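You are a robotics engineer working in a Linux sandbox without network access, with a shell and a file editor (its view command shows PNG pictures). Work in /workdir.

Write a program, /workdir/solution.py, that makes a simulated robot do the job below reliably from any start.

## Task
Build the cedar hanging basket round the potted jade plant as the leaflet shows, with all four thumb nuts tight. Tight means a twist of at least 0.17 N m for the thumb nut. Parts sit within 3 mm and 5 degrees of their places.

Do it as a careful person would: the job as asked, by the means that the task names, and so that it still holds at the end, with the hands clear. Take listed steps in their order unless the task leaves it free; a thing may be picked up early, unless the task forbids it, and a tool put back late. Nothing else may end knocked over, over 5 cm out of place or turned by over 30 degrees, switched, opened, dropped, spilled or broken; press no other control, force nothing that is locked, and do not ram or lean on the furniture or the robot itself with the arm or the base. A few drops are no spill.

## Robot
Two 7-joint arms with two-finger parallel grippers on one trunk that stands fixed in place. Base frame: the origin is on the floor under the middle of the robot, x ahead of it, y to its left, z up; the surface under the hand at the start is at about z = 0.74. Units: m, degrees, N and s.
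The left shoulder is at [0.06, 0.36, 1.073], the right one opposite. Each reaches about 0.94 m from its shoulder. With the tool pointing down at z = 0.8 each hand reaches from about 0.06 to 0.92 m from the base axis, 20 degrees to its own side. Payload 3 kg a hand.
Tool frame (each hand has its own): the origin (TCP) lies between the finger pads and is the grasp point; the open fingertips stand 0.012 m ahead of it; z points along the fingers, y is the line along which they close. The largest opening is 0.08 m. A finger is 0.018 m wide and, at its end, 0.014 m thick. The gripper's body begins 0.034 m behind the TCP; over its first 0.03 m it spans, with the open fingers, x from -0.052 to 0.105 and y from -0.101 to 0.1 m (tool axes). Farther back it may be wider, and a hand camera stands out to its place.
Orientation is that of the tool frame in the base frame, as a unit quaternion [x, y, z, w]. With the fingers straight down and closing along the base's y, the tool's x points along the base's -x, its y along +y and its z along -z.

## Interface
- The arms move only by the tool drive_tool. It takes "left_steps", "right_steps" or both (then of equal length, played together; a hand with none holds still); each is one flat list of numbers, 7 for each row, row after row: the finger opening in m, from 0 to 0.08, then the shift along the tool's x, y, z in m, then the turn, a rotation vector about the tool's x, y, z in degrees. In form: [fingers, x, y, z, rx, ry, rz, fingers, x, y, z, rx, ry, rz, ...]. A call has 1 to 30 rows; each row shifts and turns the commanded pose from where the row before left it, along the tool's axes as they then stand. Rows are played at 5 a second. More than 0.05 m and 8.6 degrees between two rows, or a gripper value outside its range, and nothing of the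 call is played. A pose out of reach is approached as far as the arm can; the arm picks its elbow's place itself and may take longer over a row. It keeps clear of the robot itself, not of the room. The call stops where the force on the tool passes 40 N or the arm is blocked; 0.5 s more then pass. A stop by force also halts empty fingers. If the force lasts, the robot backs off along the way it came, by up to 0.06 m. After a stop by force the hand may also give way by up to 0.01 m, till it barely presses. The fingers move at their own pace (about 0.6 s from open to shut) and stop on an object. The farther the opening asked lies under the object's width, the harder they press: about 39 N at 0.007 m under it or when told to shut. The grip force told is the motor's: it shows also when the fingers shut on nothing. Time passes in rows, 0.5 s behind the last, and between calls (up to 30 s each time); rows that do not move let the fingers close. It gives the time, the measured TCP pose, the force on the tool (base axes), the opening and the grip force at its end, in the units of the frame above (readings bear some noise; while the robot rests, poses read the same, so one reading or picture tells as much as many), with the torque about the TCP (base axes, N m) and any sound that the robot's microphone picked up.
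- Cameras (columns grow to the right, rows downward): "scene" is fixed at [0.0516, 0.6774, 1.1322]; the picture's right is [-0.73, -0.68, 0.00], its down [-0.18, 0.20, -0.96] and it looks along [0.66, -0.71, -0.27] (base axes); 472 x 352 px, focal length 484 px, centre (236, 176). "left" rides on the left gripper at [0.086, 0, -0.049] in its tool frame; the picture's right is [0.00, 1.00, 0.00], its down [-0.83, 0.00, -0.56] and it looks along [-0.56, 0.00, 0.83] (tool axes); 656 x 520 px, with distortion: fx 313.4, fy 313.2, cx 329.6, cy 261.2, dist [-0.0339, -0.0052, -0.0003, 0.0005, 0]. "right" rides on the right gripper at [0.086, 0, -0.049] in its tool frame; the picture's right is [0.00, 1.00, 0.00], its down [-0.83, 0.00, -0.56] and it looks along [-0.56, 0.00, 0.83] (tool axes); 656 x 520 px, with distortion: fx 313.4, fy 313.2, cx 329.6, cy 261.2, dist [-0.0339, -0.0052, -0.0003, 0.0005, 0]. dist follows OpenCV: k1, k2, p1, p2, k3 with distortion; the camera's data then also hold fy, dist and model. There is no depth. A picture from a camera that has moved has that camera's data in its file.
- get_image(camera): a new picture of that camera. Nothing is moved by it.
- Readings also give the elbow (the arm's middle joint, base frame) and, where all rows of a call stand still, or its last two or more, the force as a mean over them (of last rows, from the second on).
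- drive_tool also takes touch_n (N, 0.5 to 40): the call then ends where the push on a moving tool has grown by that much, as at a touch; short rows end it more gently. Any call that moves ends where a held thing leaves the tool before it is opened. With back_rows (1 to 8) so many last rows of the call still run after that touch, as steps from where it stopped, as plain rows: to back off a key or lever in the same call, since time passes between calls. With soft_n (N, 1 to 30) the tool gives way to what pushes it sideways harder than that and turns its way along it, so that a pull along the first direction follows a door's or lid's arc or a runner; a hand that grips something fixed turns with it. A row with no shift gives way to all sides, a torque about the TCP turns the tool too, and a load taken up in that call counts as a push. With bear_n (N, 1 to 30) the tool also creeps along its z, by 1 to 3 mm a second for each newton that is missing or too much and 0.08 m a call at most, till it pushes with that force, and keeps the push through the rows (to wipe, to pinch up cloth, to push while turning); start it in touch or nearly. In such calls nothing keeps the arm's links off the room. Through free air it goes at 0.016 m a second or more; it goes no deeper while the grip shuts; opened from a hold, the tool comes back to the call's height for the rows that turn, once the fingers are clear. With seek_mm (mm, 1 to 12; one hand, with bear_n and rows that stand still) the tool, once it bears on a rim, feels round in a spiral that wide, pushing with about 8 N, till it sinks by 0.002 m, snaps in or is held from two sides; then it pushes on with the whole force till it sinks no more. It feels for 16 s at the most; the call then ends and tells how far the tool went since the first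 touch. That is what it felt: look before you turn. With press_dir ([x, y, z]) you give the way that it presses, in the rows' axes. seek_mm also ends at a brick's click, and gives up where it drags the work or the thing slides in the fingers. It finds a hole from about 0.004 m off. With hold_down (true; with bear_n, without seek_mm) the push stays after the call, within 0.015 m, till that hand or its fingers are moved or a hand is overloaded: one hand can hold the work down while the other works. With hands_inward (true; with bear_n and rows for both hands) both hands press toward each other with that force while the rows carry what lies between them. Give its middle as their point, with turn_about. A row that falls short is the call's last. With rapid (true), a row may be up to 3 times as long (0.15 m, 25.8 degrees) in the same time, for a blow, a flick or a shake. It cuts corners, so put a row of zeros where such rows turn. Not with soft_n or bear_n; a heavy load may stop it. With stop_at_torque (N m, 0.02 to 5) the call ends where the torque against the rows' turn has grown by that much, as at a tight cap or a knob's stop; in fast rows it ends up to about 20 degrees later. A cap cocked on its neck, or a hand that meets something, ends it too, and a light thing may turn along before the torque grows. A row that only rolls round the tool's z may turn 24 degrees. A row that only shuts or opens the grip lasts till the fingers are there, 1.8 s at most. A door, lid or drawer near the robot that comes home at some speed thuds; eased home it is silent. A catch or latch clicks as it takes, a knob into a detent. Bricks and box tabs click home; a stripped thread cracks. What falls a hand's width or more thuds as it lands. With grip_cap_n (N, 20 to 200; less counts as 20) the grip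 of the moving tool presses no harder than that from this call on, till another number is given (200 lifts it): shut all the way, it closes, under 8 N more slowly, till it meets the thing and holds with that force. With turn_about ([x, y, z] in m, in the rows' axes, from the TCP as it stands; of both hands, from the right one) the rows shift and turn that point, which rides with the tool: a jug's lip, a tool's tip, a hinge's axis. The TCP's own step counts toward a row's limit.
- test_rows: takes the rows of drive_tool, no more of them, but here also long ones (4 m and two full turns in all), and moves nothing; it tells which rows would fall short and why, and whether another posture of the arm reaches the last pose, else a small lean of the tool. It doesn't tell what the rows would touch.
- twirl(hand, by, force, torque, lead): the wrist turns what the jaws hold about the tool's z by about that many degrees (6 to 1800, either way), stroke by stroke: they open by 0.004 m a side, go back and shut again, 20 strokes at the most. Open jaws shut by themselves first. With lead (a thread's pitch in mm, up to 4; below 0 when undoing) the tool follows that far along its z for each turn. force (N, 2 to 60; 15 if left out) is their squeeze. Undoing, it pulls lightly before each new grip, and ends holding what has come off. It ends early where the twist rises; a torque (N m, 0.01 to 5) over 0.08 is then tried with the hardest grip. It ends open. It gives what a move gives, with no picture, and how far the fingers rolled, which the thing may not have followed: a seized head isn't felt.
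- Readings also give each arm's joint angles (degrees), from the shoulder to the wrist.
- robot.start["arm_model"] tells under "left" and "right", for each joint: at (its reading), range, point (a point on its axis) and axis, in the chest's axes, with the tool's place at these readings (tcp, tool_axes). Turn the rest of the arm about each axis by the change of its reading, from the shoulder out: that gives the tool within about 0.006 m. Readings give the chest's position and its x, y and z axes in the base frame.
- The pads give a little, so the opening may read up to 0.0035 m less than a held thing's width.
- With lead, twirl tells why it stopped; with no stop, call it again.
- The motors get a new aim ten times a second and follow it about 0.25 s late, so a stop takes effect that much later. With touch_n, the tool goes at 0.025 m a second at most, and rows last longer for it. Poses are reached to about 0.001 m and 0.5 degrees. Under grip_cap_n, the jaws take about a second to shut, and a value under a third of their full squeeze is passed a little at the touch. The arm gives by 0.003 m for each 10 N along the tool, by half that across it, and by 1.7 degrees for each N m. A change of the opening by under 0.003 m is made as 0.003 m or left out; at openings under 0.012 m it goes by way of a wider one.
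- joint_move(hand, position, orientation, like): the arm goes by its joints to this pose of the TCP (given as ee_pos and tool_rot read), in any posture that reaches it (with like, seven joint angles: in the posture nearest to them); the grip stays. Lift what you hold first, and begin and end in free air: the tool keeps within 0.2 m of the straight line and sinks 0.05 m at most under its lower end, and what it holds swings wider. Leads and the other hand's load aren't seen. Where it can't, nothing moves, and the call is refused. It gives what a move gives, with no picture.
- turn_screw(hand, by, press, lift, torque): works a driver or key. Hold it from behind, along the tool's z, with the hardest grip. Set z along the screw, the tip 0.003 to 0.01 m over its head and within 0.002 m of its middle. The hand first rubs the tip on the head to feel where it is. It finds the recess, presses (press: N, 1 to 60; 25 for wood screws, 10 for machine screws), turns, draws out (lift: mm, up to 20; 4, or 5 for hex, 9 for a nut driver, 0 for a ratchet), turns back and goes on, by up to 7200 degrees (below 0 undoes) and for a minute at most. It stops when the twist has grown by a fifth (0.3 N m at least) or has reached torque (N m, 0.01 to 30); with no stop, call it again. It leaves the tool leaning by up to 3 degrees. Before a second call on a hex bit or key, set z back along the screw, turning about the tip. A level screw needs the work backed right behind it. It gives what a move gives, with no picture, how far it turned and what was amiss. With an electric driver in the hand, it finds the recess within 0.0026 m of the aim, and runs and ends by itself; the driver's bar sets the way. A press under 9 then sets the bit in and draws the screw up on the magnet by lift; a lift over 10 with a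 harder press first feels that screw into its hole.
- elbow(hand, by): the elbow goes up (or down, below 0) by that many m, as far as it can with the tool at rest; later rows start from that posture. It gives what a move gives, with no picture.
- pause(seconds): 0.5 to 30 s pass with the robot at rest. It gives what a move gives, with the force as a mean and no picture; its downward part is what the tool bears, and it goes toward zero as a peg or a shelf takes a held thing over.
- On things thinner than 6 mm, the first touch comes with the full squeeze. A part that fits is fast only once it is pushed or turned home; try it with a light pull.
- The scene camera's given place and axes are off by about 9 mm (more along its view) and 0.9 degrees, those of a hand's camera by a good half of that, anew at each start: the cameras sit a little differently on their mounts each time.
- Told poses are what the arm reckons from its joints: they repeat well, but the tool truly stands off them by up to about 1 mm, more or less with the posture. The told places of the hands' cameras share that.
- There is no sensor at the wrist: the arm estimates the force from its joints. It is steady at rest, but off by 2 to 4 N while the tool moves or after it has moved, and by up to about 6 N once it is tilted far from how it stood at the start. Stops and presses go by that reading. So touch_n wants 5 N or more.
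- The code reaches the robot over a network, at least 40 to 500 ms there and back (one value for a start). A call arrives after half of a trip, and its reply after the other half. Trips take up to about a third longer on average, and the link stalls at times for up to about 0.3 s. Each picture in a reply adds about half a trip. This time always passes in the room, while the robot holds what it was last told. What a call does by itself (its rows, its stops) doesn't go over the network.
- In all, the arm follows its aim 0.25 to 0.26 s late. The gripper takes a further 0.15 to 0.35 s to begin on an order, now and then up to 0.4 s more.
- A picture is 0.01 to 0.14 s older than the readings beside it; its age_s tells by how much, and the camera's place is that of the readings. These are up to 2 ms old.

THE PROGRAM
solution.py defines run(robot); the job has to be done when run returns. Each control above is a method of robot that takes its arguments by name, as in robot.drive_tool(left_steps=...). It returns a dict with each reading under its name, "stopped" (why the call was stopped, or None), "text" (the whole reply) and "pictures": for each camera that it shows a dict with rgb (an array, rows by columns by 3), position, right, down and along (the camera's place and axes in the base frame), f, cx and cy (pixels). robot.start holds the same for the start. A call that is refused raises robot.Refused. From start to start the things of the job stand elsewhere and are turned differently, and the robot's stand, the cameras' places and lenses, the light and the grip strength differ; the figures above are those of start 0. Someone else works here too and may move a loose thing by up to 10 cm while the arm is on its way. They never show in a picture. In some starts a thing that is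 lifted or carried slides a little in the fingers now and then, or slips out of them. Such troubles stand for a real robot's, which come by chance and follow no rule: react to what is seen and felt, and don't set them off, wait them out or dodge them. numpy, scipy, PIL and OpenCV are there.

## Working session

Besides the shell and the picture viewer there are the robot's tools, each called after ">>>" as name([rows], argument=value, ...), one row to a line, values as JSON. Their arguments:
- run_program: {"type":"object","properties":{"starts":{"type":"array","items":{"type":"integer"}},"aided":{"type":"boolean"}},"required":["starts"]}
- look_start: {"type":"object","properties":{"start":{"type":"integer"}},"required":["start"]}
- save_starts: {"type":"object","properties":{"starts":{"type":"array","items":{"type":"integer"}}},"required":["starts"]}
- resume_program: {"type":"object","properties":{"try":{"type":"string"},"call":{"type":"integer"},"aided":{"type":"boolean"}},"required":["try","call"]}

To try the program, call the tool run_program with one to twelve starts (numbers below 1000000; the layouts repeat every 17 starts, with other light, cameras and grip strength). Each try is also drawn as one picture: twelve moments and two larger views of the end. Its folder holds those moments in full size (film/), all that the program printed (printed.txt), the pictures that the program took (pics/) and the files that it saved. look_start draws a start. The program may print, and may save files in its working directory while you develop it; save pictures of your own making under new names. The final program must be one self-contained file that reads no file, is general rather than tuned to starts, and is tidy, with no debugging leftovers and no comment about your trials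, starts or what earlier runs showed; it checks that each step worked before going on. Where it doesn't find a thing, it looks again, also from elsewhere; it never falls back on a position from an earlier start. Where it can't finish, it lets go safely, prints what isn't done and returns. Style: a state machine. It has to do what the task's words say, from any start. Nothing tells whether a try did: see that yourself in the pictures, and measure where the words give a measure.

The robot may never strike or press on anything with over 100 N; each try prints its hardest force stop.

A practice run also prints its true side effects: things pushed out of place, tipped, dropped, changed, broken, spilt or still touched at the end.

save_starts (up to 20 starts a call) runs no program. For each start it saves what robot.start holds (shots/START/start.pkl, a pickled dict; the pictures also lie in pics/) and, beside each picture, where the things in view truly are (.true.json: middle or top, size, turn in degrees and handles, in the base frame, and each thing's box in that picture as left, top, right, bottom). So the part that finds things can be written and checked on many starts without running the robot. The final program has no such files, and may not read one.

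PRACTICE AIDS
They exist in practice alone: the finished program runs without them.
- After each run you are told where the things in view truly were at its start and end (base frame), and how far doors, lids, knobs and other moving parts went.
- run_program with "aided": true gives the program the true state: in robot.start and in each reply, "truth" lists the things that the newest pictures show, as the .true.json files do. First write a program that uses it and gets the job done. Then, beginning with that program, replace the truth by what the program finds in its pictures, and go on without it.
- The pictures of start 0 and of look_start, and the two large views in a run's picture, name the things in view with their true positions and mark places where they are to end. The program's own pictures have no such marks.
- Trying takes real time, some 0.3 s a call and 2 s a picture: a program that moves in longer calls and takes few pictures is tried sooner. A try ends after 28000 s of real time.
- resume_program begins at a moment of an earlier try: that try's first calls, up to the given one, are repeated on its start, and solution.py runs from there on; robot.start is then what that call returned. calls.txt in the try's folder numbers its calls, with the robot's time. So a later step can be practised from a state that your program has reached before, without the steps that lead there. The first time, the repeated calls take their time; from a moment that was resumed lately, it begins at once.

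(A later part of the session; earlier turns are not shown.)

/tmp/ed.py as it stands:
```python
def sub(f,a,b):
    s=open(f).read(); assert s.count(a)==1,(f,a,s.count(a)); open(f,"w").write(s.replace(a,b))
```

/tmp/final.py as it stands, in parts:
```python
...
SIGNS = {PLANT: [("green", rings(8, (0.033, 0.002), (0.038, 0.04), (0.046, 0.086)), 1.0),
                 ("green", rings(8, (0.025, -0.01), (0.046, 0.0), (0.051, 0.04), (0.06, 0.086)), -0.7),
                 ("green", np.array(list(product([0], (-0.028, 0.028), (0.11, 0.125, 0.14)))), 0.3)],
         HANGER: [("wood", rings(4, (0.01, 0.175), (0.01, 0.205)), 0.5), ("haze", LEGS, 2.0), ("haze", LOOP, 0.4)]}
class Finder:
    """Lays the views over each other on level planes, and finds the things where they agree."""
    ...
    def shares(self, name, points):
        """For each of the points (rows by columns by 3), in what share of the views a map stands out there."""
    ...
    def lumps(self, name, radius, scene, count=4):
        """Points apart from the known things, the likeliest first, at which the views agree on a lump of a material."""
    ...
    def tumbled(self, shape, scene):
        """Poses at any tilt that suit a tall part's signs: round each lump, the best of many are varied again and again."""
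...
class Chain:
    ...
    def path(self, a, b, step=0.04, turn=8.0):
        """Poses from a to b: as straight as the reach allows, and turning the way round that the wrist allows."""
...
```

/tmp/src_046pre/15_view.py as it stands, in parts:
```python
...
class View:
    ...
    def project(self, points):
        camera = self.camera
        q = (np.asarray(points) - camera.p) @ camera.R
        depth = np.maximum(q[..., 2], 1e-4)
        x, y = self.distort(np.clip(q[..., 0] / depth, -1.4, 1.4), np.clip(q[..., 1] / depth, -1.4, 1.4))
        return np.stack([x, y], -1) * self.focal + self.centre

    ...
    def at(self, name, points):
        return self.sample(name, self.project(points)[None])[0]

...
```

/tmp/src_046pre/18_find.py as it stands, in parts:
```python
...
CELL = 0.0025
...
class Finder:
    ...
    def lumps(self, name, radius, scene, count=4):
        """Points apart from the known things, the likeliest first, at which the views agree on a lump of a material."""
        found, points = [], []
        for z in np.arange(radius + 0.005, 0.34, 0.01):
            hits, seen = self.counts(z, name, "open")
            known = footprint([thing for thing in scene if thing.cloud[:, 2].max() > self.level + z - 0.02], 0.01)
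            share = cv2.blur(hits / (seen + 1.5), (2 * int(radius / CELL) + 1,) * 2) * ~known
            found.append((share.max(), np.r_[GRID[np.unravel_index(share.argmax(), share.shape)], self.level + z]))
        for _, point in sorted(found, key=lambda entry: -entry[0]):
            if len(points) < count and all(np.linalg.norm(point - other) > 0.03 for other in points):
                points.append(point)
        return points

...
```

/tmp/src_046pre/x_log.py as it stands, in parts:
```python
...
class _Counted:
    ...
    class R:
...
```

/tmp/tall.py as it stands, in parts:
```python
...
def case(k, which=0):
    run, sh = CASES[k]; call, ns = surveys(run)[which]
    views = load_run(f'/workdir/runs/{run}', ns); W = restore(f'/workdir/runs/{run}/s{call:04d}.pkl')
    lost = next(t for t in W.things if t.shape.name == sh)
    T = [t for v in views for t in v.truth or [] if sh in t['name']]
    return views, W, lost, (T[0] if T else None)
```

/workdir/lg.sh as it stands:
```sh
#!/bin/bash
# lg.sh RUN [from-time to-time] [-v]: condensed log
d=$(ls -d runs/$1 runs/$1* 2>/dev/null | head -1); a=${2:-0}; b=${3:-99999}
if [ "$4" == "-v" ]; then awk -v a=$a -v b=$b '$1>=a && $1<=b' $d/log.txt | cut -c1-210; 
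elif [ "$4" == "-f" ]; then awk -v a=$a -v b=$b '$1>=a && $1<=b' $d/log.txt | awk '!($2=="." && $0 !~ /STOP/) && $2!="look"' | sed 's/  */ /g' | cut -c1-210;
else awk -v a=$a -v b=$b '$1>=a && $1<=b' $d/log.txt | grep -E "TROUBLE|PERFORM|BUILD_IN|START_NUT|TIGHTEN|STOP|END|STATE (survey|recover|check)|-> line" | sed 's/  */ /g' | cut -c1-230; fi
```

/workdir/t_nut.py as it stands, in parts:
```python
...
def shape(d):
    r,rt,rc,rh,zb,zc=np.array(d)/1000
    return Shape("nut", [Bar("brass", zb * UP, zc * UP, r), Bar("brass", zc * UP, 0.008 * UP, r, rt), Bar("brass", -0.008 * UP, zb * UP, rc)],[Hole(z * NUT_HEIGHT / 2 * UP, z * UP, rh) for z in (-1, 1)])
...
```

```bash
cd /workdir; ./lg.sh 046_start3010 600 1300 | cut -c1-260;  ./lg.sh 046_start3011 600 1400 | cut -c1-260; ./lg.sh 046_start3013 500 1400 | cut -c1-200; cat /tmp/t6.py
```

```text
 614.5 -> line_up [-0.03 -0.12 0. ]
 626.2 BUILD_IN right BUILD plant [ 0.5722 -0.4434 0.7398] yaw -20 -> [ 0.549 -0.1387 0.751 ] yaw -94 open 0.040
 661.3 . 362 r [ 0.5533 -0.1402 0.9818] yaw -4.9 tilt 1.8 F [1. 0.7 1.2] Tz 0.14 w 0.0 g26 q [ 12 4 12 128 -1 46 30] el -0.00 STOP FORCED drop 
 661.3 TROUBLE the right hand was stopped: FORCED drop | plant:2550 build:2543 _build_in2:2748 build_in:2288 <genexpr>:2288 enter:2261 line_up:2243 go:1238 arrive:1242
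 661.3 STATE recover call 362
 666.7 STATE survey call 366
 761.5 PERFORM right BUILD plant [ 0.5481 -0.1392 0.7547] yaw -91 -> [0.48 0.15 0.7398] yaw -91 open 0.040
 801.7 BUILD_IN left BUILD plant [0.4799 0.1501 0.7398] yaw -91 -> [ 0.549 -0.1392 0.7512] yaw -95 open 0.040
 837.2 -> line_up [-0.36 -0.18 0. ]
 851.5 TROUBLE no clear way for the left hand | plant:2550 build:2543 _build_in2:2748 build_in:2297 centre:2321 measure_leaves:2310 travel:2079 follow_route:2066 route:1627
 851.5 STATE recover call 462
 859.2 STATE survey call 464
 939.3 BUILD_IN right BUILD hanger [ 0.8515 -0.4567 0.7398] yaw 142 -> [ 0.5495 -0.1397 0.8321] yaw 85 open 0.030
 966.5 . 519 r [ 0.5479 -0.1402 1.1693] yaw 85.4 tilt 11.8 F [-0.4 1.1 0. ] Tz 0.05 w 0.0 g27 q [ 21 -1 6 104 -10 83 -56] el 0.00 STOP FORCED drop 
 966.5 TROUBLE the right hand was stopped: FORCED drop | hanger:2553 build:2543 _build_in2:2748 build_in:2288 <genexpr>:2288 enter:2261 line_up:2238 travel:2079 follow_route:2067 cruise:1270 arrive:1242
 966.5 STATE recover call 519
 972.1 STATE survey call 523
 1072.5 TROUBLE not found: hanger | survey:2512
 1072.5 STATE recover call 581
 1072.5 STATE survey call 581
 1176.0 TROUBLE not found: hanger | survey:2512
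 1193.9 END cpu 82
 608.4 BUILD_IN right BUILD plant [ 0.606 -0.4595 0.7401] yaw 58 -> [ 0.5667 -0.1372 0.7518] yaw 91 open 0.040
 638.1 . 320 r [ 0.5655 -0.1393 0.9794] yaw 0.5 tilt 1.3 F [0. 0.9 1.1] Tz -0.02 w 0.0 g20 q [ 11 7 12 125 -1 47 24] el -0.01 STOP FORCED drop 
 638.1 TROUBLE the right hand was stopped: FORCED drop | plant:2550 build:2543 _build_in2:2748 build_in:2288 <genexpr>:2288 enter:2261 line_up:2243 go:1238 arrive:1242
 638.1 STATE recover call 320
 643.8 STATE survey call 324
 747.6 PERFORM right BUILD plant [ 0.5594 -0.1365 0.7581] yaw -90 -> [0.51 0.15 0.7401] yaw -90 open 0.040
 777.0 TROUBLE the plant has slid in the hand | site:2535 perform:2196 _take2:2718 take:2159 watch:2114
 777.0 STATE recover call 390
 791.1 . 398 r [0.5104 0.1498 0.8767] yaw 0.5 tilt 0.5 F [ 1.1 0.3 -2. ] Tz 0.08 w 0.016 g29 q [42 36 7 96 -6 48 52] el -0.02 STOP stopped in row 3 (right hand): the force on the tool changed by as much as was asked; the commanded
 795.2 STATE survey call 401
 898.2 BUILD_IN left BUILD plant [0.5096 0.1493 0.7401] yaw -99 -> [ 0.5669 -0.1376 0.7521] yaw -89 open 0.040
 939.0 -> line_up [-0.08 0.21 0. ]
 954.0 TROUBLE no clear way for the left hand | plant:2550 build:2543 _build_in2:2748 build_in:2297 centre:2321 measure_leaves:2310 travel:2079 follow_route:2066 route:1627
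 954.0 STATE recover call 480
 961.4 STATE survey call 482
 1056.8 PERFORM left BUILD plant [ 0.5644 -0.135 0.755 ] yaw -87 -> [0.51 0.15 0.7401] yaw -87 open 0.040
 1106.7 . 556 l [0.5134 0.15 0.8721] yaw -177.0 tilt 1.4 F [ 1. -2.9 -1. ] Tz 0.05 w 0.0162 g29 q [ 22 12 3 137 -2 33 -151] el 0.00 STOP stopped in row 5 (left hand): the force on the tool changed by as much as was asked; the comm
 1110.7 BUILD_IN right BUILD plant [0.5103 0.1496 0.7401] yaw -87 -> [ 0.567 -0.138 0.7519] yaw -89 open 0.040
 1147.2 -> line_up [-0.09 -0.09 0. ]
 1182.5 PERFORM right CARRY hanger [ 0.8913 -0.4534 0.7401] yaw 18 -> [ 0.81 -0.45 0.7401] yaw 18 open 0.060
 1212.2 BUILD_IN right BUILD hanger [ 0.811 -0.4506 0.7401] yaw 18 -> [ 0.5681 -0.1379 0.832 ] yaw 91 open 0.030
 1234.7 . 617 r [ 0.5704 -0.3496 1.0565] yaw 90.5 tilt 0.6 F [0.1 1.2 0.4] Tz -0.05 w 0.0 g23 q [ -4 -5 5 127 1 59 -90] el 0.00 STOP FORCED drop 
 1234.7 TROUBLE the right hand was stopped: FORCED drop | hanger:2553 build:2543 _build_in2:2748 build_in:2288 <genexpr>:2288 enter:2261 line_up:2238 travel:2079 follow_route:2067 cruise:1270 arrive:1242
 1234.7 STATE recover call 617
 1240.5 STATE survey call 621
 1332.3 BUILD_IN right BUILD hanger [ 0.5873 -0.3655 0.7401] yaw 98 -> [ 0.5668 -0.1375 0.832 ] yaw 91 open 0.030
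 1367.7 -> line_up [-0.32 0.34 0. ]
 1384.1 END cpu 78
 576.9 PERFORM right BUILD plant [ 0.5658 -0.1177 0.7532] yaw -84 -> [0.57 0.15 0.7396] yaw -84 open 0.040
 617.1 BUILD_IN right BUILD plant [0.5672 0.1497 0.7396] yaw -84 -> [ 0.5692 -0.1198 0.7509] yaw -85 open 0.040
 634.8 -> line_up [-0.33 -0.08 0. ]
 665.6 BUILD_IN right BUILD hanger [ 0.8914 -0.4095 0.7396] yaw 166 -> [ 0.5688 -0.1197 0.8315] yaw 95 open 0.030
 691.2 . 398 r [ 0.5755 -0.1857 1.167 ] yaw 94.5 tilt 23.9 F [-1. -0.9 0.1] Tz -0.07 w 0.0 g27 q [ 25 2 2 103 -22 86 -64] el -0.00 STOP FORCED drop 
 691.2 TROUBLE the right hand was stopped: FORCED drop | hanger:2553 build:2543 _build_in2:2748 build_in:2288 <genexpr>:2288 enter:2261 line_up:2238 travel:2079 follow_route:2067 cruise:1270 arrive:12
 691.2 STATE recover call 398
 696.1 STATE survey call 402
 795.2 TROUBLE not found: hanger | survey:2512
 795.2 STATE recover call 465
 795.2 STATE survey call 465
 897.8 TROUBLE not found: hanger | survey:2512
 916.2 END cpu 61
import sys; sys.path.insert(0,'/tmp')
from tall import *
ims=[]
for k in sys.argv[1:]:
    views,W,lost,T=case(k); print('==',k,T and (T['centre'],T['yaw'],T['tilt'])); F=Finder(views,W.level)
    old=F.tried
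    def tried(th,*a,**k):
        r=old(th,*a,**k)
        if th.shape is lost.shape: print('%.2f'%r.share,end=' ')
        return r
    F.tried=tried
    t=time.process_time(); things=F.kit(W.things); print('cpu',time.process_time()-t)
    for th in things:
        if th.shape is lost.shape:
            print('   ',th.middle,'yaw %.0f tilt %.1f'%(th.pose.yaw,th.pose.tilt),'low %.4f'%(th.cloud[:,2].min()-W.level), th.pose.R[2]); W.things=things
            pickle.dump([(t.shape.name,t.place.p,t.place.R,t.base is not None) for t in things],open('/tmp/tall_%s.pkl'%k,'wb'))
            ims+=[overlay(th,v,things,300) for v in (best_views(th,views)*4)[:4]]
mont(ims,4,'/workdir/v/m.png',1.0)
```

View /workdir/runs/046_start3010/film.png

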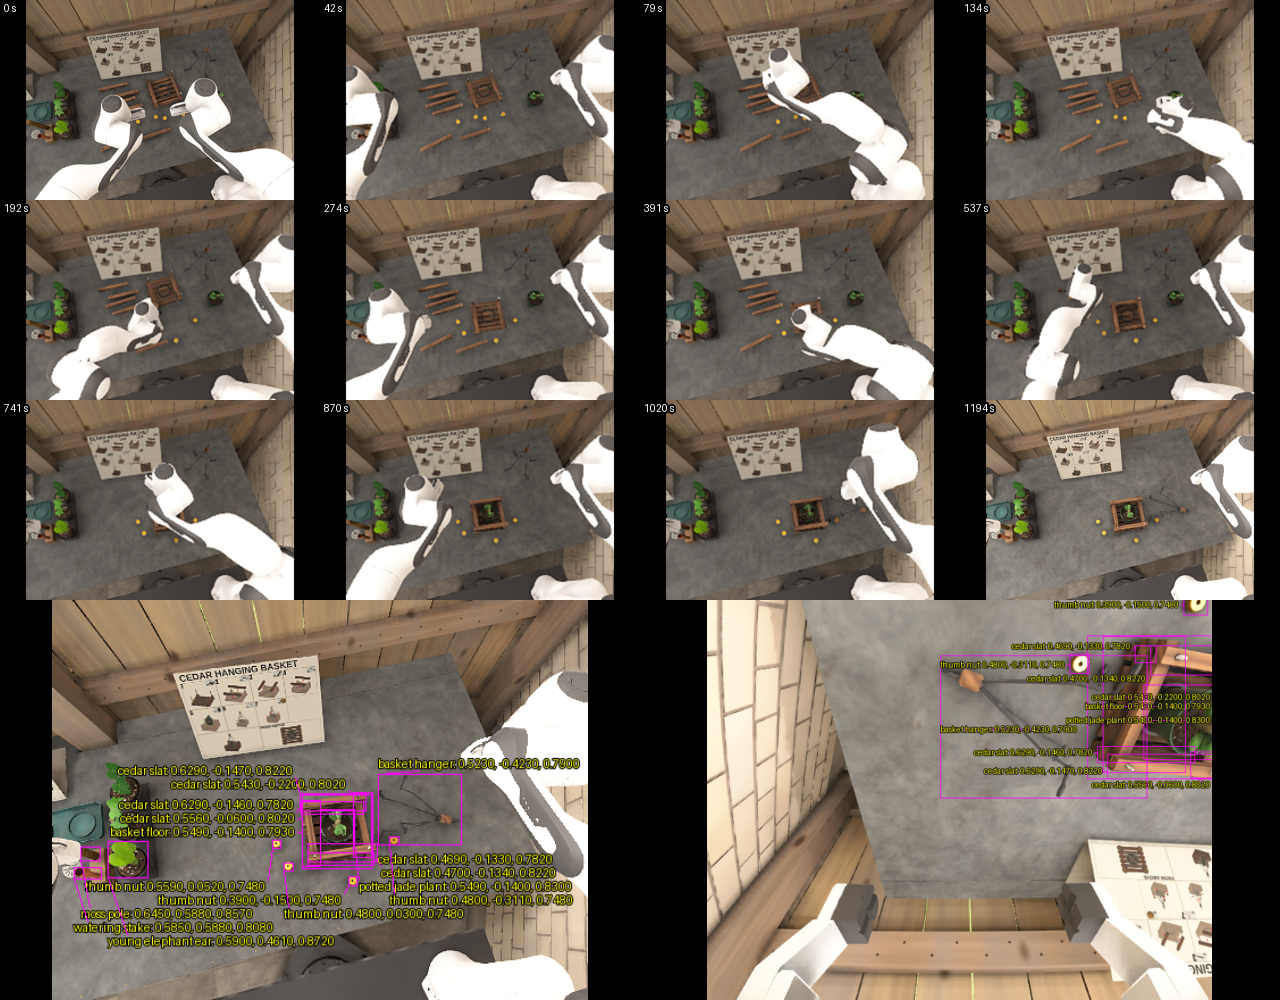

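```bash
cd /workdir; cat /tmp/tall.py; cat devw.py | head -60; ls runs/046_start3010/s*.pkl | tail -8; ls runs/046_start3013/s*.pkl | tail -8; grep -n "STATE survey" -A3 runs/046_start3010/log.txt | tail -12 | cut -c1-100
```

```text
import sys; sys.path.insert(0,'/workdir')
from devw import *
import glob, re, time
CASES={'2045':('037_start2045','plant'),'3000':('040_start3000','hanger'),'3001':('040_start3001','plant'),'3002':('040_start3002','plant'),'3004':('040_start3004','plant'),'3005':('040_start3005','hanger')}
def surveys(run):
    L=open(f'/workdir/runs/{run}/log.txt').read().split('\n'); out=[]; cur=None
    for l in L:
        if 'STATE survey' in l: cur=(int(l.split()[-1]),[])
        elif 'STATE' in l: cur=None
        elif cur and re.search(r'look \d+',l): cur[1].append(int(l.split()[2]))
        elif cur and 'not found' in l: out.append(cur)
    return out
if __name__=='__main__':
    for k,(run,sh) in CASES.items():
        S=surveys(run); print(k,[(c,v[0],v[-1]) for c,v in S])
        for n in S[0][1]:
            d=pickle.load(open(f'/workdir/runs/{run}/v{n:03d}.pkl','rb'))
            T=[t for t in d['truth'] or [] if sh in t['name']]
            if T: print('   ',{a:b for a,b in T[0].items() if a not in('box',)}); break
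def case(k, which=0):
    run, sh = CASES[k]; call, ns = surveys(run)[which]
    views = load_run(f'/workdir/runs/{run}', ns); W = restore(f'/workdir/runs/{run}/s{call:04d}.pkl')
    lost = next(t for t in W.things if t.shape.name == sh)
    T = [t for v in views for t in v.truth or [] if sh in t['name']]
    return views, W, lost, (T[0] if T else None)
from dev import *
SH={s.name:s for s in KIT}
def restore(path):
    d=pickle.load(open(path,"rb"))
    class R: start=d["start"]
    arms=[Arm(R,h) for h in HANDS]
    for a,(p,R_,o,mp,mR,ta,b) in zip(arms,d["arms"]): a.aim=a.pose=Pose(p,R_); a.opening=a.width=o
    things=[Thing(SH[n],Pose(p,R_)) for n,p,R_,_,_ in d["things"]]
    W=World(arms,d["level"],things,np.unpackbits(d["free"])[:GRID[...,0].size].reshape(GRID.shape[:2])>0,d["fixed"].astype(float))
    for t,x in zip(things,d["things"]): t.base=W.floor if x[3] else None
    return W
runs/046_start3010/s0421.pkl
runs/046_start3010/s0436.pkl
runs/046_start3010/s0462.pkl
runs/046_start3010/s0464.pkl
runs/046_start3010/s0509.pkl
runs/046_start3010/s0523.pkl
runs/046_start3010/s0581.pkl
runs/046_start3010/s0629.pkl
runs/046_start3013/s0272.pkl
runs/046_start3013/s0288.pkl
runs/046_start3013/s0340.pkl
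runs/046_start3013/s0357.pkl
runs/046_start3013/s0386.pkl
runs/046_start3013/s0402.pkl
runs/046_start3013/s0465.pkl
runs/046_start3013/s0520.pkl
944-  863.7     . 466 l [0.5041 0.1911 1.0502] yaw 0.1 tilt 25.1 F [ 1.2 -1.3 -1. ] Tz -0.03 w 0.079
945-  863.7   look 144 left
--
1034:  972.1 STATE survey call 523
1035-  975.0     . 524 r [ 0.5435 -0.4014  1.1634] yaw 23.4 tilt 3.2 F [ 1.7 -0.7  1.1] Tz 0.07 w 0.
1036-  976.9     . 525 r [ 0.5395 -0.5001  1.1396] yaw 0.2 tilt 0.4 F [1.2 1.3 1.3] Tz -0.05 w 0.019
1037-  978.2     . 526 l [0.5402 0.4998 1.1395] yaw -0.1 tilt 0.2 F [-0.9 -0.2  0.3] Tz -0.01 w 0.07
--
1108: 1072.5 STATE survey call 581
1109- 1090.3     . 582 r [ 0.5398 -0.4995  1.1397] yaw -0.1 tilt 0.3 F [ 1.   1.  -0.2] Tz -0.01 w 0
1110- 1091.7     . 583 l [0.54   0.5006 1.1403] yaw 0.0 tilt 0.1 F [-0.2  0.9  1.2] Tz -0.16 w 0.079
1111- 1094.4     . 584 l [0.521  0.2463 1.2087] yaw 0.1 tilt 17.4 F [-1.5  2.   0. ] Tz 0.04 w 0.079
```

```bash
cd /workdir; python3 - <<'E'
import sys; sys.path.insert(0,'/tmp')
from ed import sub
sub('/tmp/tall.py',"'3005':('040_start3005','hanger')}","'3005':('040_start3005','hanger'),'3010':('046_start3010','hanger'),'3013':('046_start3013','hanger')}")
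E
head -20 dev.py; python3 /tmp/t6.py 3010 3013 3005; grep -E "^ *(97[2-9]|98[0-9]|99[0-9]|10[0-7][0-9])\.[0-9] +\. " runs/046_start3010/log.txt | cut -c1-75 | awk 'NR%3==0'
```

```text
import sys, glob, pickle, json, os, re
import numpy as np, cv2
exec("".join(open(f).read() for f in sorted(glob.glob("/workdir/src/[0-9]*.py"))))
np.set_printoptions(precision=4, suppress=True, linewidth=200)
from mont import mont
def log(*a): pass
def load_view(f, lenses=None):
    d = pickle.load(open(f, "rb")); pic = dict(d["picture"]); pic["rgb"] = cv2.imdecode(pic["rgb"], 1)
    lens = None if lenses is None else lenses.get(d["hand"])
    if lens is None:
        lens = Lens.__new__(Lens); lens.mount = Pose(d["lens"][0], d["lens"][1]); lens.told_axes = d["lens"][2]; lens.balance = d["lens"][3]
        if lenses is not None: lenses[d["hand"]] = lens
    v = View(pic, Pose(d["p"], d["R"]), d["width"], lens); v.hand = d["hand"]; v.truth = d["truth"]; v.clock = d["clock"]; v.number = int(f[-7:-4])
    v.world = [Thing({s.name: s for s in (FLOOR, SLAT, NUT, PLANT, HANGER)}[n], Pose(p, R)) for n, p, R in d.get("world", [])]
    v.load = [v.world[i] for i in d.get("held", [])]; v.held = [Thing(t.shape, t.pose) for t in v.load]
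    for t in v.world:
        fl = next(x for x in v.world if x.shape is FLOOR)
        if t is not fl and t not in v.load and any((fl.pose.inverse() @ t.pose).gap(s)[0] < 0.004 for s in SEATS[t.shape]): t.rest_on(fl)
    return v
def rundir(n, start=None):
== 3010 ([0.523, -0.423, 0.79], 72.0, 108)
0.08 0.10 0.12 0.09 0.12 0.19 0.09 0.15 0.23 0.18 0.22 0.24 0.24 0.23 0.23 0.16 0.13 0.27 0.22 0.24 cpu 13.368777644
== 3013 ([0.606, -0.381, 0.79], -68.0, 108)
0.09 0.10 0.15 0.11 0.20 0.13 0.17 0.15 0.21 0.33 0.23 0.18 0.33 0.22 0.24 0.18 0.16 0.33 0.24 0.23 cpu 11.354386235
== 3005 ([0.557, -0.353, 0.79], -92.0, 108)
0.11 0.13 0.08 0.12 0.09 0.12 0.08 0.09 0.22 0.80 0.22 0.20 0.80 0.22 0.22 0.22 0.11 0.80 0.25 0.21 cpu 11.648690122000001
    [ 0.5556 -0.3548  0.789 ] yaw -92 tilt 107.8 low -0.0004 [ 0.9522  0.0005 -0.3055]
  976.9     . 525 r [ 0.5395 -0.5001  1.1396] yaw 0.2 tilt 0.4 F [1.2 1.3 1
  982.3     . 528 l [0.4697 0.2567 1.209 ] yaw -0.2 tilt 17.4 F [-0.9 -0.9 
  990.8     . 533 l [0.5415 0.0934 1.2176] yaw 55.2 tilt 0.3 F [-1.8  0.  -
 1001.5     . 539 l [0.5602 0.0935 1.2186] yaw -130.1 tilt 10.0 F [-0.7 -1.
 1013.3     . 545 l [0.5821 0.3992 1.1738] yaw -46.9 tilt 6.4 F [-1.3 -0.8 
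 1019.8     . 548 r [ 0.4605 -0.3274  1.2376] yaw 0.1 tilt 25.1 F [0.6 0.  
 1034.3     . 554 r [ 0.6811 -0.2579  1.2678] yaw -55.0 tilt 10.1 F [-0.2  
 1040.0     . 559 r [ 0.5414 -0.0867  1.2179] yaw -55.2 tilt 0.5 F [0.3 1.1
 1043.6     . 562 r [ 0.5414 -0.0867  1.2179] yaw -55.2 tilt 0.5 F [0.2 1.1
 1049.4     . 566 r [ 0.5404 -0.0872  1.218 ] yaw 0.0 tilt 5.1 F [1.  1.5 0
 1055.4     . 569 r [ 0.5405 -0.0474  1.2182] yaw 70.0 tilt 0.2 F [0.6 0.8 
 1059.3     . 573 r [ 0.5405 -0.0474  1.2182] yaw 70.0 tilt 0.2 F [0.6 0.8 
 1065.7     . 577 r [ 0.5609 -0.0469  1.2187] yaw 130.0 tilt 10.0 F [-0.5  
```

```bash
cd /workdir; cat > /tmp/t8.py <<'E'
import sys; sys.path.insert(0,'/tmp')
from tall import *
for k in sys.argv[1:]:
    views,W,lost,T=case(k); F=Finder(views,W.level)
    print('==',k,T['centre'],T['yaw'],T['tilt'], {a:b for a,b in T.items() if a in ('handles','axes','quat','size')})
    scene=[t for t in W.things if t is not lost]
    material, lump, _ = SIGNS[lost.shape][0]
    print(np.array(F.lumps(material, 0.7 * lump[:, 0].max(), scene)))
    for pose in F.tumbled(lost.shape, scene):
        print(pose(lost.shape.middle), 'tilt %.0f'%pose.tilt, pose.R[:,2], [round(float(F.shares(n,pose(p)[None]).mean()),2) for n,p,w in SIGNS[lost.shape]])
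    ims=[]
    for v in views:
        px=v.project(np.array([T['centre']]))[0]
        if 0<px[0]<656 and 0<px[1]<520 and v.at('open',np.array([T['centre']]))[0]>0.5: ims.append(v.rgb if hasattr(v,'rgb') else None); print(v.number,end=' ')
    print()
E
python3 /tmp/t8.py 3010 3013 3005; cat src/15_view.py
```

```text
== 3010 [0.523, -0.423, 0.79] 72.0 108 {'size': [0.181, 0.181, 0.243]}
[[ 0.6025 -0.1725  0.8818]
 [ 0.9675 -0.2425  1.0118]
 [ 0.9575 -0.265   1.0318]
 [ 0.9975 -0.0775  1.0618]]
[ 0.5698 -0.1479  0.8128] tilt 47 [ 0.5777 -0.4567  0.6765] [0.79, 0.23, 0.09]
[ 1.0138 -0.1691  0.9667] tilt 62 [-0.3266 -0.8217  0.4671] [0.74, 0.21, 0.01]
[ 0.9696 -0.1718  0.9998] tilt 67 [-0.0001 -0.9224  0.3863] [0.7, 0.17, 0.01]
[ 0.9962 -0.0666  0.9946] tilt 25 [-0.3035 -0.3035  0.9032] [0.57, 0.26, 0.03]
166 170 172 173 174 175 176 177 178 179 182 183 
== 3013 [0.606, -0.381, 0.79] -68.0 108 {'size': [0.181, 0.181, 0.243]}
[[ 0.6325 -0.1525  0.8716]
 [ 0.9925 -0.0675  0.9316]
 [ 1.035  -0.1     1.0216]
 [ 1.035  -0.13    1.0516]]
[ 0.5933 -0.1227  0.8148] tilt 47 [ 0.6346 -0.36    0.6839] [0.8, 0.23, 0.06]
[ 1.044  -0.077   0.9162] tilt 67 [-0.9177  0.0492  0.3942] [0.42, 0.22, 0.12]
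[ 1.0468 -0.0762  0.9703] tilt 34 [-0.1091 -0.5424  0.833 ] [0.79, 0.26, 0.01]
[ 1.0065 -0.084   1.0057] tilt 57 [ 0.4988 -0.67    0.5498] [0.78, 0.24, 0.07]
127 128 130 131 132 133 134 135 136 137 138 139 140 143 144 
== 3005 [0.557, -0.353, 0.79] -92.0 108 {'size': [0.181, 0.181, 0.243]}
[[ 0.5975 -0.1175  0.8714]
 [ 0.9775  0.02    0.9214]
 [ 0.555  -0.4125  0.7914]
 [ 1.015  -0.1375  1.0414]]
[ 0.5519 -0.0902  0.814 ] tilt 47 [ 0.6228 -0.3935  0.6762] [0.83, 0.21, 0.1]
[ 1.0059 -0.0374  0.8875] tilt 59 [-0.3485  0.7848  0.5125] [0.84, 0.18, 0.12]
[ 0.5565 -0.3547  0.7902] tilt 107 [-0.0295 -0.9554 -0.2939] [0.86, 0.27, 0.34]
[ 1.0277 -0.0902  0.9816] tilt 38 [-0.099  -0.611   0.7854] [0.75, 0.24, 0.03]
262 263 265 266 267 268 269 270 271 272 273 274 275 277 278 279 


# ---------------------------------------------------------------- cameras

BLENDS = {"red": (1, 0, 0), "blue": (0, 0, 1), "warm": (1, 0, -1), "lush": (-1.3, 1, 0)}


def camera_axes(picture):
    return Rotation.from_matrix(np.stack([picture["right"], picture["down"], picture["along"]], 1)).as_matrix()


class Lens:
    """What stays the same for a hand's camera: its mount in the tool frame and its colour cast."""

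    def __init__(self, picture, tool):
        self.mount = tool.inverse() @ Pose(picture["position"], camera_axes(picture))
        self.told_axes = self.mount.R
        self.balance = np.ones(3, np.float32)

    def balance_on(self, views):
        """Takes the commonest colour, that of the table, for grey."""
        pixels = np.vstack([view.rgb[20:340:6, 20:-20:6].reshape(-1, 3) for view in views]) + 4.0
        tints = np.log(pixels / pixels[:, 1:2])
        tint = np.median(tints, 0)
        for _ in range(4):
            tint = np.median(tints[np.abs(tints - tint).max(1) < 0.06], 0)
        self.balance = np.exp(-tint).astype(np.float32)


class View:
    """A picture of a hand's camera, with projection and maps of the materials in it."""

    def __init__(self, picture, tool, opening, lens):
        self.rgb = np.asarray(picture["rgb"])
        self.lens, self.opening, self.told = lens, opening, tool
        self.axes = camera_axes(picture)
        self.focal = np.array([picture["f"], picture.get("fy", picture["f"])], float)
        self.centre = np.array([picture["cx"], picture["cy"]], float) - 0.5
        self.dist = np.array(picture.get("dist", np.zeros(5)), float)
        self.size = np.array(self.rgb.shape[1::-1])
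        self.maps, self.held = {}, []

    @property
    def tool(self):
        return Pose(self.told.p, self.axes @ self.lens.told_axes.T)

    @property
    def camera(self):
        return self.tool @ self.lens.mount

    def distort(self, x, y):
        k1, k2, p1, p2, k3 = self.dist
        r = x * x + y * y
        gain = 1 + r * (k1 + r * (k2 + r * k3))
        return x * gain + 2 * p1 * x * y + p2 * (r + 2 * x * x), y * gain + p1 * (r + 2 * y * y) + 2 * p2 * x * y

    def project(self, points):
        camera = self.camera
        q = (np.asarray(points) - camera.p) @ camera.R
        depth = np.maximum(q[..., 2], 1e-4)
        x, y = self.distort(np.clip(q[..., 0] / depth, -1.4, 1.4), np.clip(q[..., 1] / depth, -1.4, 1.4))
        return np.stack([x, y], -1) * self.focal + self.centre

    def rays(self, pixels):
        wanted = (np.asarray(pixels, float) - self.centre) / self.focal
        flat = wanted.copy()
        for _ in range(6):
            flat += wanted - np.stack(self.distort(flat[..., 0], flat[..., 1]), -1)
        return np.concatenate([flat, np.ones_like(flat[..., :1])], -1) @ self.camera.R.T

    def on_plane(self, pixels, z):
        rays, eye = self.rays(pixels), self.camera.p
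        return eye + rays * (z - eye[2]) / np.minimum(rays[..., 2:], -1e-6)

    def sample(self, name, pixels):
        """A map's values at pixel places (an array of rows by columns by 2); zero outside the picture."""
        pixels = np.asarray(pixels, np.float32)
        if not pixels.size:
            return pixels[..., 0]
        return cv2.remap(self.map(name), pixels[..., 0], pixels[..., 1], cv2.INTER_LINEAR)

    def at(self, name, points):
        return self.sample(name, self.project(points)[None])[0]

    def map(self, name):
        if name not in self.maps:
            self.maps[name] = np.ascontiguousarray(self.compute(name), np.float32)
        return self.maps[name]

    def compute(self, name):
        if name == "open":
            return self.unhidden()
        if name == "haze":
            return self.map("wire") + 2 * cv2.GaussianBlur(self.map("wire"), (0, 0), 5)
        colour = self.rgb * self.lens.balance
        if name in BLENDS:
            return colour @ np.float32(BLENDS[name])
        if name == "gold":
            return (colour[..., 1] - colour[..., 2]) / (1 + colour[..., 1] / 300)
        red, green, blue = np.moveaxis(cv2.GaussianBlur(colour, (0, 0), 0.8) + 4, -1, 0)
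        ruddy, yellow = np.log(red / green), np.log(green / blue)
        if name == "wood":
            return (ruddy > 0.13) & (yellow > 0.03) & (yellow < 0.22 + 0.9 * ruddy) & (red > 30)
        if name == "brass":
            return (yellow > 0.3 + 0.9 * np.maximum(ruddy, 0)) & (ruddy > -0.12) & (red > 40)
        if name == "green":
            return (ruddy < -0.16) & (yellow > 0.08)
        grey = (np.abs(ruddy) < 0.09) & (np.abs(yellow - 0.01) < 0.11)
        level = np.median(green[grey & (self.map("open") > 0)]) if grey.mean() > 0.02 else 120.0
        if name == "table":
            return grey & (green > 0.5 * level) & (green < 1.45 * level)
        if name == "white":
            return (np.abs(ruddy) < 0.14) & (np.abs(yellow) < 0.25) & (green > min(1.3 * level, 225))
        if name == "wire":
            return np.clip(cv2.medianBlur(np.clip(red, 0, 255).astype(np.uint8), 21) / red - 1, 0, 0.6) * (ruddy < 0.15)
        raise ValueError(name)

    def unhidden(self):
        """One where the hand's own fingers and body are not in the way."""
        mask = np.zeros(self.rgb.shape[:2], np.uint8)
        mask[3:-3, 3:-3] = 1
        for low, high in finger_boxes(self.opening) + [((-0.02, -0.1, -0.045), (0.02, 0.1, -0.032))]:
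            corners = self.tool(box_surface(np.array(low) - 0.001, np.array(high) + 0.001, 0.01))
            cv2.fillConvexPoly(mask, cv2.convexHull(self.project(corners).astype(np.int32)), 0)
        return mask


def finger_boxes(opening):
    """Boxes (low and high corner, tool frame) round both fingers."""
    boxes = []
    for inner, outer, top, bottom, half in ((0.0, 0.0145, -0.006, 0.012, 0.009), (0.0, 0.02, -0.014, -0.006, 0.0095),
                                            (0.009, 0.027, -0.034, -0.014, 0.0105)):
        inner, outer = inner + opening / 2, outer + opening / 2
        boxes += [((-half, inner, top), (half, outer, bottom)), ((-half, -outer, top), (half, -inner, bottom))]
    return boxes
```

```bash
cd /workdir; python3 - <<'E'
import sys; sys.path.insert(0,'/tmp')
from ed import sub
sub('src/18_find.py','''        found, points = [], []
        for z in np.arange(radius + 0.005, 0.34, 0.01):
''','''        found, points, size = [], [], 2 * int(radius / CELL) + 1
        for z in np.arange(radius + 0.005, 0.34, 0.01):
''')
sub('src/18_find.py','''            share = cv2.blur(hits / (seen + 1.5), (2 * int(radius / CELL) + 1,) * 2) * ~known
''','''            lump, setting = (cv2.blur(hits / (seen + 1.5), (width, width)) for width in (size, 7 * size))
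            share = (lump - setting) * ~known
''')
E
python3 /tmp/t8.py 3010 3013 3005 3000; python3 /tmp/t6.py 3010 3013 3005 3000 2045 3001 3002 3004
```

```text
== 3010 [0.523, -0.423, 0.79] 72.0 108 {'size': [0.181, 0.181, 0.243]}
[[ 0.99   -0.05    0.9318]
 [ 0.5025 -0.4775  0.7918]
 [ 0.9875  0.075   0.9418]
 [ 0.495  -0.4925  0.7618]]
[ 1.0624 -0.0657  0.9019] tilt 71 [-0.9298  0.1777  0.3222] [0.54, 0.2, 0.13]
[ 0.5233 -0.4226  0.7878] tilt 107 [-0.2888 -0.9124 -0.2901] [0.84, 0.26, 0.34]
[1.0142 0.123  0.8983] tilt 58 [-0.3209 -0.7886  0.5246] [0.61, 0.19, 0.18]
[ 0.5229 -0.4243  0.7876] tilt 107 [-0.2987 -0.9078 -0.2945] [0.86, 0.28, 0.33]
166 170 172 173 174 175 176 177 178 179 182 183 
== 3013 [0.606, -0.381, 0.79] -68.0 108 {'size': [0.181, 0.181, 0.243]}
[[ 0.9925 -0.0675  0.9316]
 [ 0.625  -0.435   0.7816]
 [ 0.9775  0.055   0.9416]
 [ 1.      0.0525  0.9216]]
[ 1.0434 -0.0759  0.9152] tilt 66 [-0.9139  0.0362  0.4043] [0.42, 0.21, 0.12]
[ 0.6059 -0.3777  0.7904] tilt 108 [ 0.3776 -0.8738 -0.3062] [0.79, 0.28, 0.36]
[1.0411 0.0429 0.915 ] tilt 70 [-0.9173  0.2137  0.3359] [0.46, 0.23, 0.11]
[ 1.0408 -0.0023  0.9193] tilt 76 [-0.6677  0.7046  0.2404] [0.45, 0.22, 0.12]
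127 128 130 131 132 133 134 135 136 137 138 139 140 143 144 
== 3005 [0.557, -0.353, 0.79] -92.0 108 {'size': [0.181, 0.181, 0.243]}
[[ 0.555  -0.4125  0.7914]
 [ 0.9875 -0.0775  0.9314]
 [ 0.985  -0.0025  0.9214]
 [ 0.56   -0.4175  0.7614]]
[ 0.5552 -0.3551  0.7897] tilt 107 [-0.0344 -0.9568 -0.2888] [0.88, 0.27, 0.33]
[ 1.062  -0.0849  0.892 ] tilt 62 [-0.8729  0.1395  0.4676] [0.52, 0.19, 0.15]
[ 1.0164 -0.0406  0.9422] tilt 106 [-0.421   0.8659 -0.2702] [0.68, 0.2, 0.12]
[ 0.5551 -0.3541  0.7891] tilt 108 [-0.0308 -0.9509 -0.308 ] [0.84, 0.27, 0.34]
262 263 265 266 267 268 269 270 271 272 273 274 275 277 278 279 
== 3000 [0.547, -0.065, 0.969] 86.0 0 {'size': [0.181, 0.181, 0.243]}
[[ 0.54   -0.0625  1.042 ]
 [ 0.615   0.3925  0.822 ]
 [ 0.955  -0.0025  0.782 ]
 [ 0.545  -0.0675  1.012 ]]
[ 0.546  -0.0653  0.9664] tilt 0 [0.0025 0.0047 1.    ] [0.82, 0.29, 0.48]
[0.6409 0.4383 0.7563] tilt 36 [-0.3404 -0.4816  0.8076] [0.71, 0.18, 0.16]
[ 1.0099 -0.0059  0.7059] tilt 35 [-0.5646 -0.0988  0.8194] [0.6, 0.18, 0.35]
[ 0.5471 -0.0654  0.968 ] tilt 0 [-0.0067  0.0008  1.    ] [0.79, 0.31, 0.49]
265 266 267 268 269 270 271 273 275 277 278 279 280 281 
== 3010 ([0.523, -0.423, 0.79], 72.0, 108)
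0.08 0.10 0.12 0.09 0.12 0.19 0.09 0.23 1.01 0.16 1.01 0.24 1.01 1.01 0.24 0.22 0.16 1.01 1.01 0.27 cpu 13.357616882999999
    [ 0.5233 -0.4234  0.7876] yaw 73 tilt 107.9 low -0.0022 [-0.9517 -0.0025 -0.307 ]
== 3013 ([0.606, -0.381, 0.79], -68.0, 108)
0.09 0.10 0.15 0.11 0.20 0.13 0.17 0.23 0.80 0.27 0.23 0.18 0.80 0.27 0.23 0.25 0.18 0.80 0.27 0.24 cpu 11.049698891
    [ 0.6066 -0.3799  0.7886] yaw 112 tilt 108.0 low -0.0011 [-0.9512  0.0028 -0.3086]
== 3005 ([0.557, -0.353, 0.79], -92.0, 108)
0.11 0.13 0.08 0.12 0.09 0.12 0.08 0.81 0.19 0.20 0.80 0.20 0.80 0.80 0.19 0.22 0.20 0.80 0.80 0.21 cpu 10.143341706000005
    [ 0.5558 -0.3548  0.789 ] yaw 88 tilt 107.8 low -0.0004 [-0.9522 -0.0006 -0.3055]
== 3000 ([0.547, -0.065, 0.969], 86.0, 0)
0.10 0.15 0.13 0.12 0.16 0.15 0.08 0.46 0.17 0.13 0.57 0.33 0.57 0.48 0.36 0.18 0.13 0.57 0.49 0.36 cpu 11.160740282999996
    [ 0.547  -0.065   0.9675] yaw -94 tilt 0.0 low 0.1060 [-0.0001 -0.0003  1.    ]
== 2045 None
0.04 0.04 0.04 0.08 0.10 0.03 0.09 0.73 0.11 0.15 0.29 0.13 0.73 0.34 0.16 0.19 0.13 0.73 0.34 0.17 cpu 9.192857577999995
    [ 0.4963 -0.3952  0.7875] yaw 125 tilt 82.2 low -0.0009 [ 0.608  -0.7823  0.1357]
== 3001 ([0.271, -0.394, 0.787], 77.0, 81)
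0.04 0.00 0.05 0.17 0.22 0.25 0.64 0.08 0.11 0.30 0.10 0.64 0.28 0.11 0.15 0.11 0.63 0.28 0.18 cpu 9.072371312000001
    [ 0.2699 -0.393   0.7891] yaw -97 tilt 78.6 low -0.0002 [0.8687 0.4544 0.1971]
== 3002 ([0.562, -0.146, 0.831], 10.0, 39)
0.11 0.14 0.11 0.13 0.11 0.07 0.59 0.22 0.57 0.12 0.15 0.60 0.57 0.14 0.15 0.14 0.59 0.58 0.14 cpu 10.615672818000007
    [ 0.5617 -0.1466  0.8312] yaw 8 tilt 39.6 low 0.0091 [0.1183 0.6269 0.77  ]
== 3004 ([0.513, -0.394, 0.787], -95.0, 81)
0.13 0.14 0.11 0.10 0.07 0.07 0.78 0.16 0.15 0.21 0.16 0.78 0.26 0.17 0.18 0.21 0.78 0.28 0.20 cpu 9.159500090999998
    [ 0.5125 -0.3933  0.7861] yaw -112 tilt 82.1 low -0.0020 [-0.9895 -0.0448  0.1378]
```

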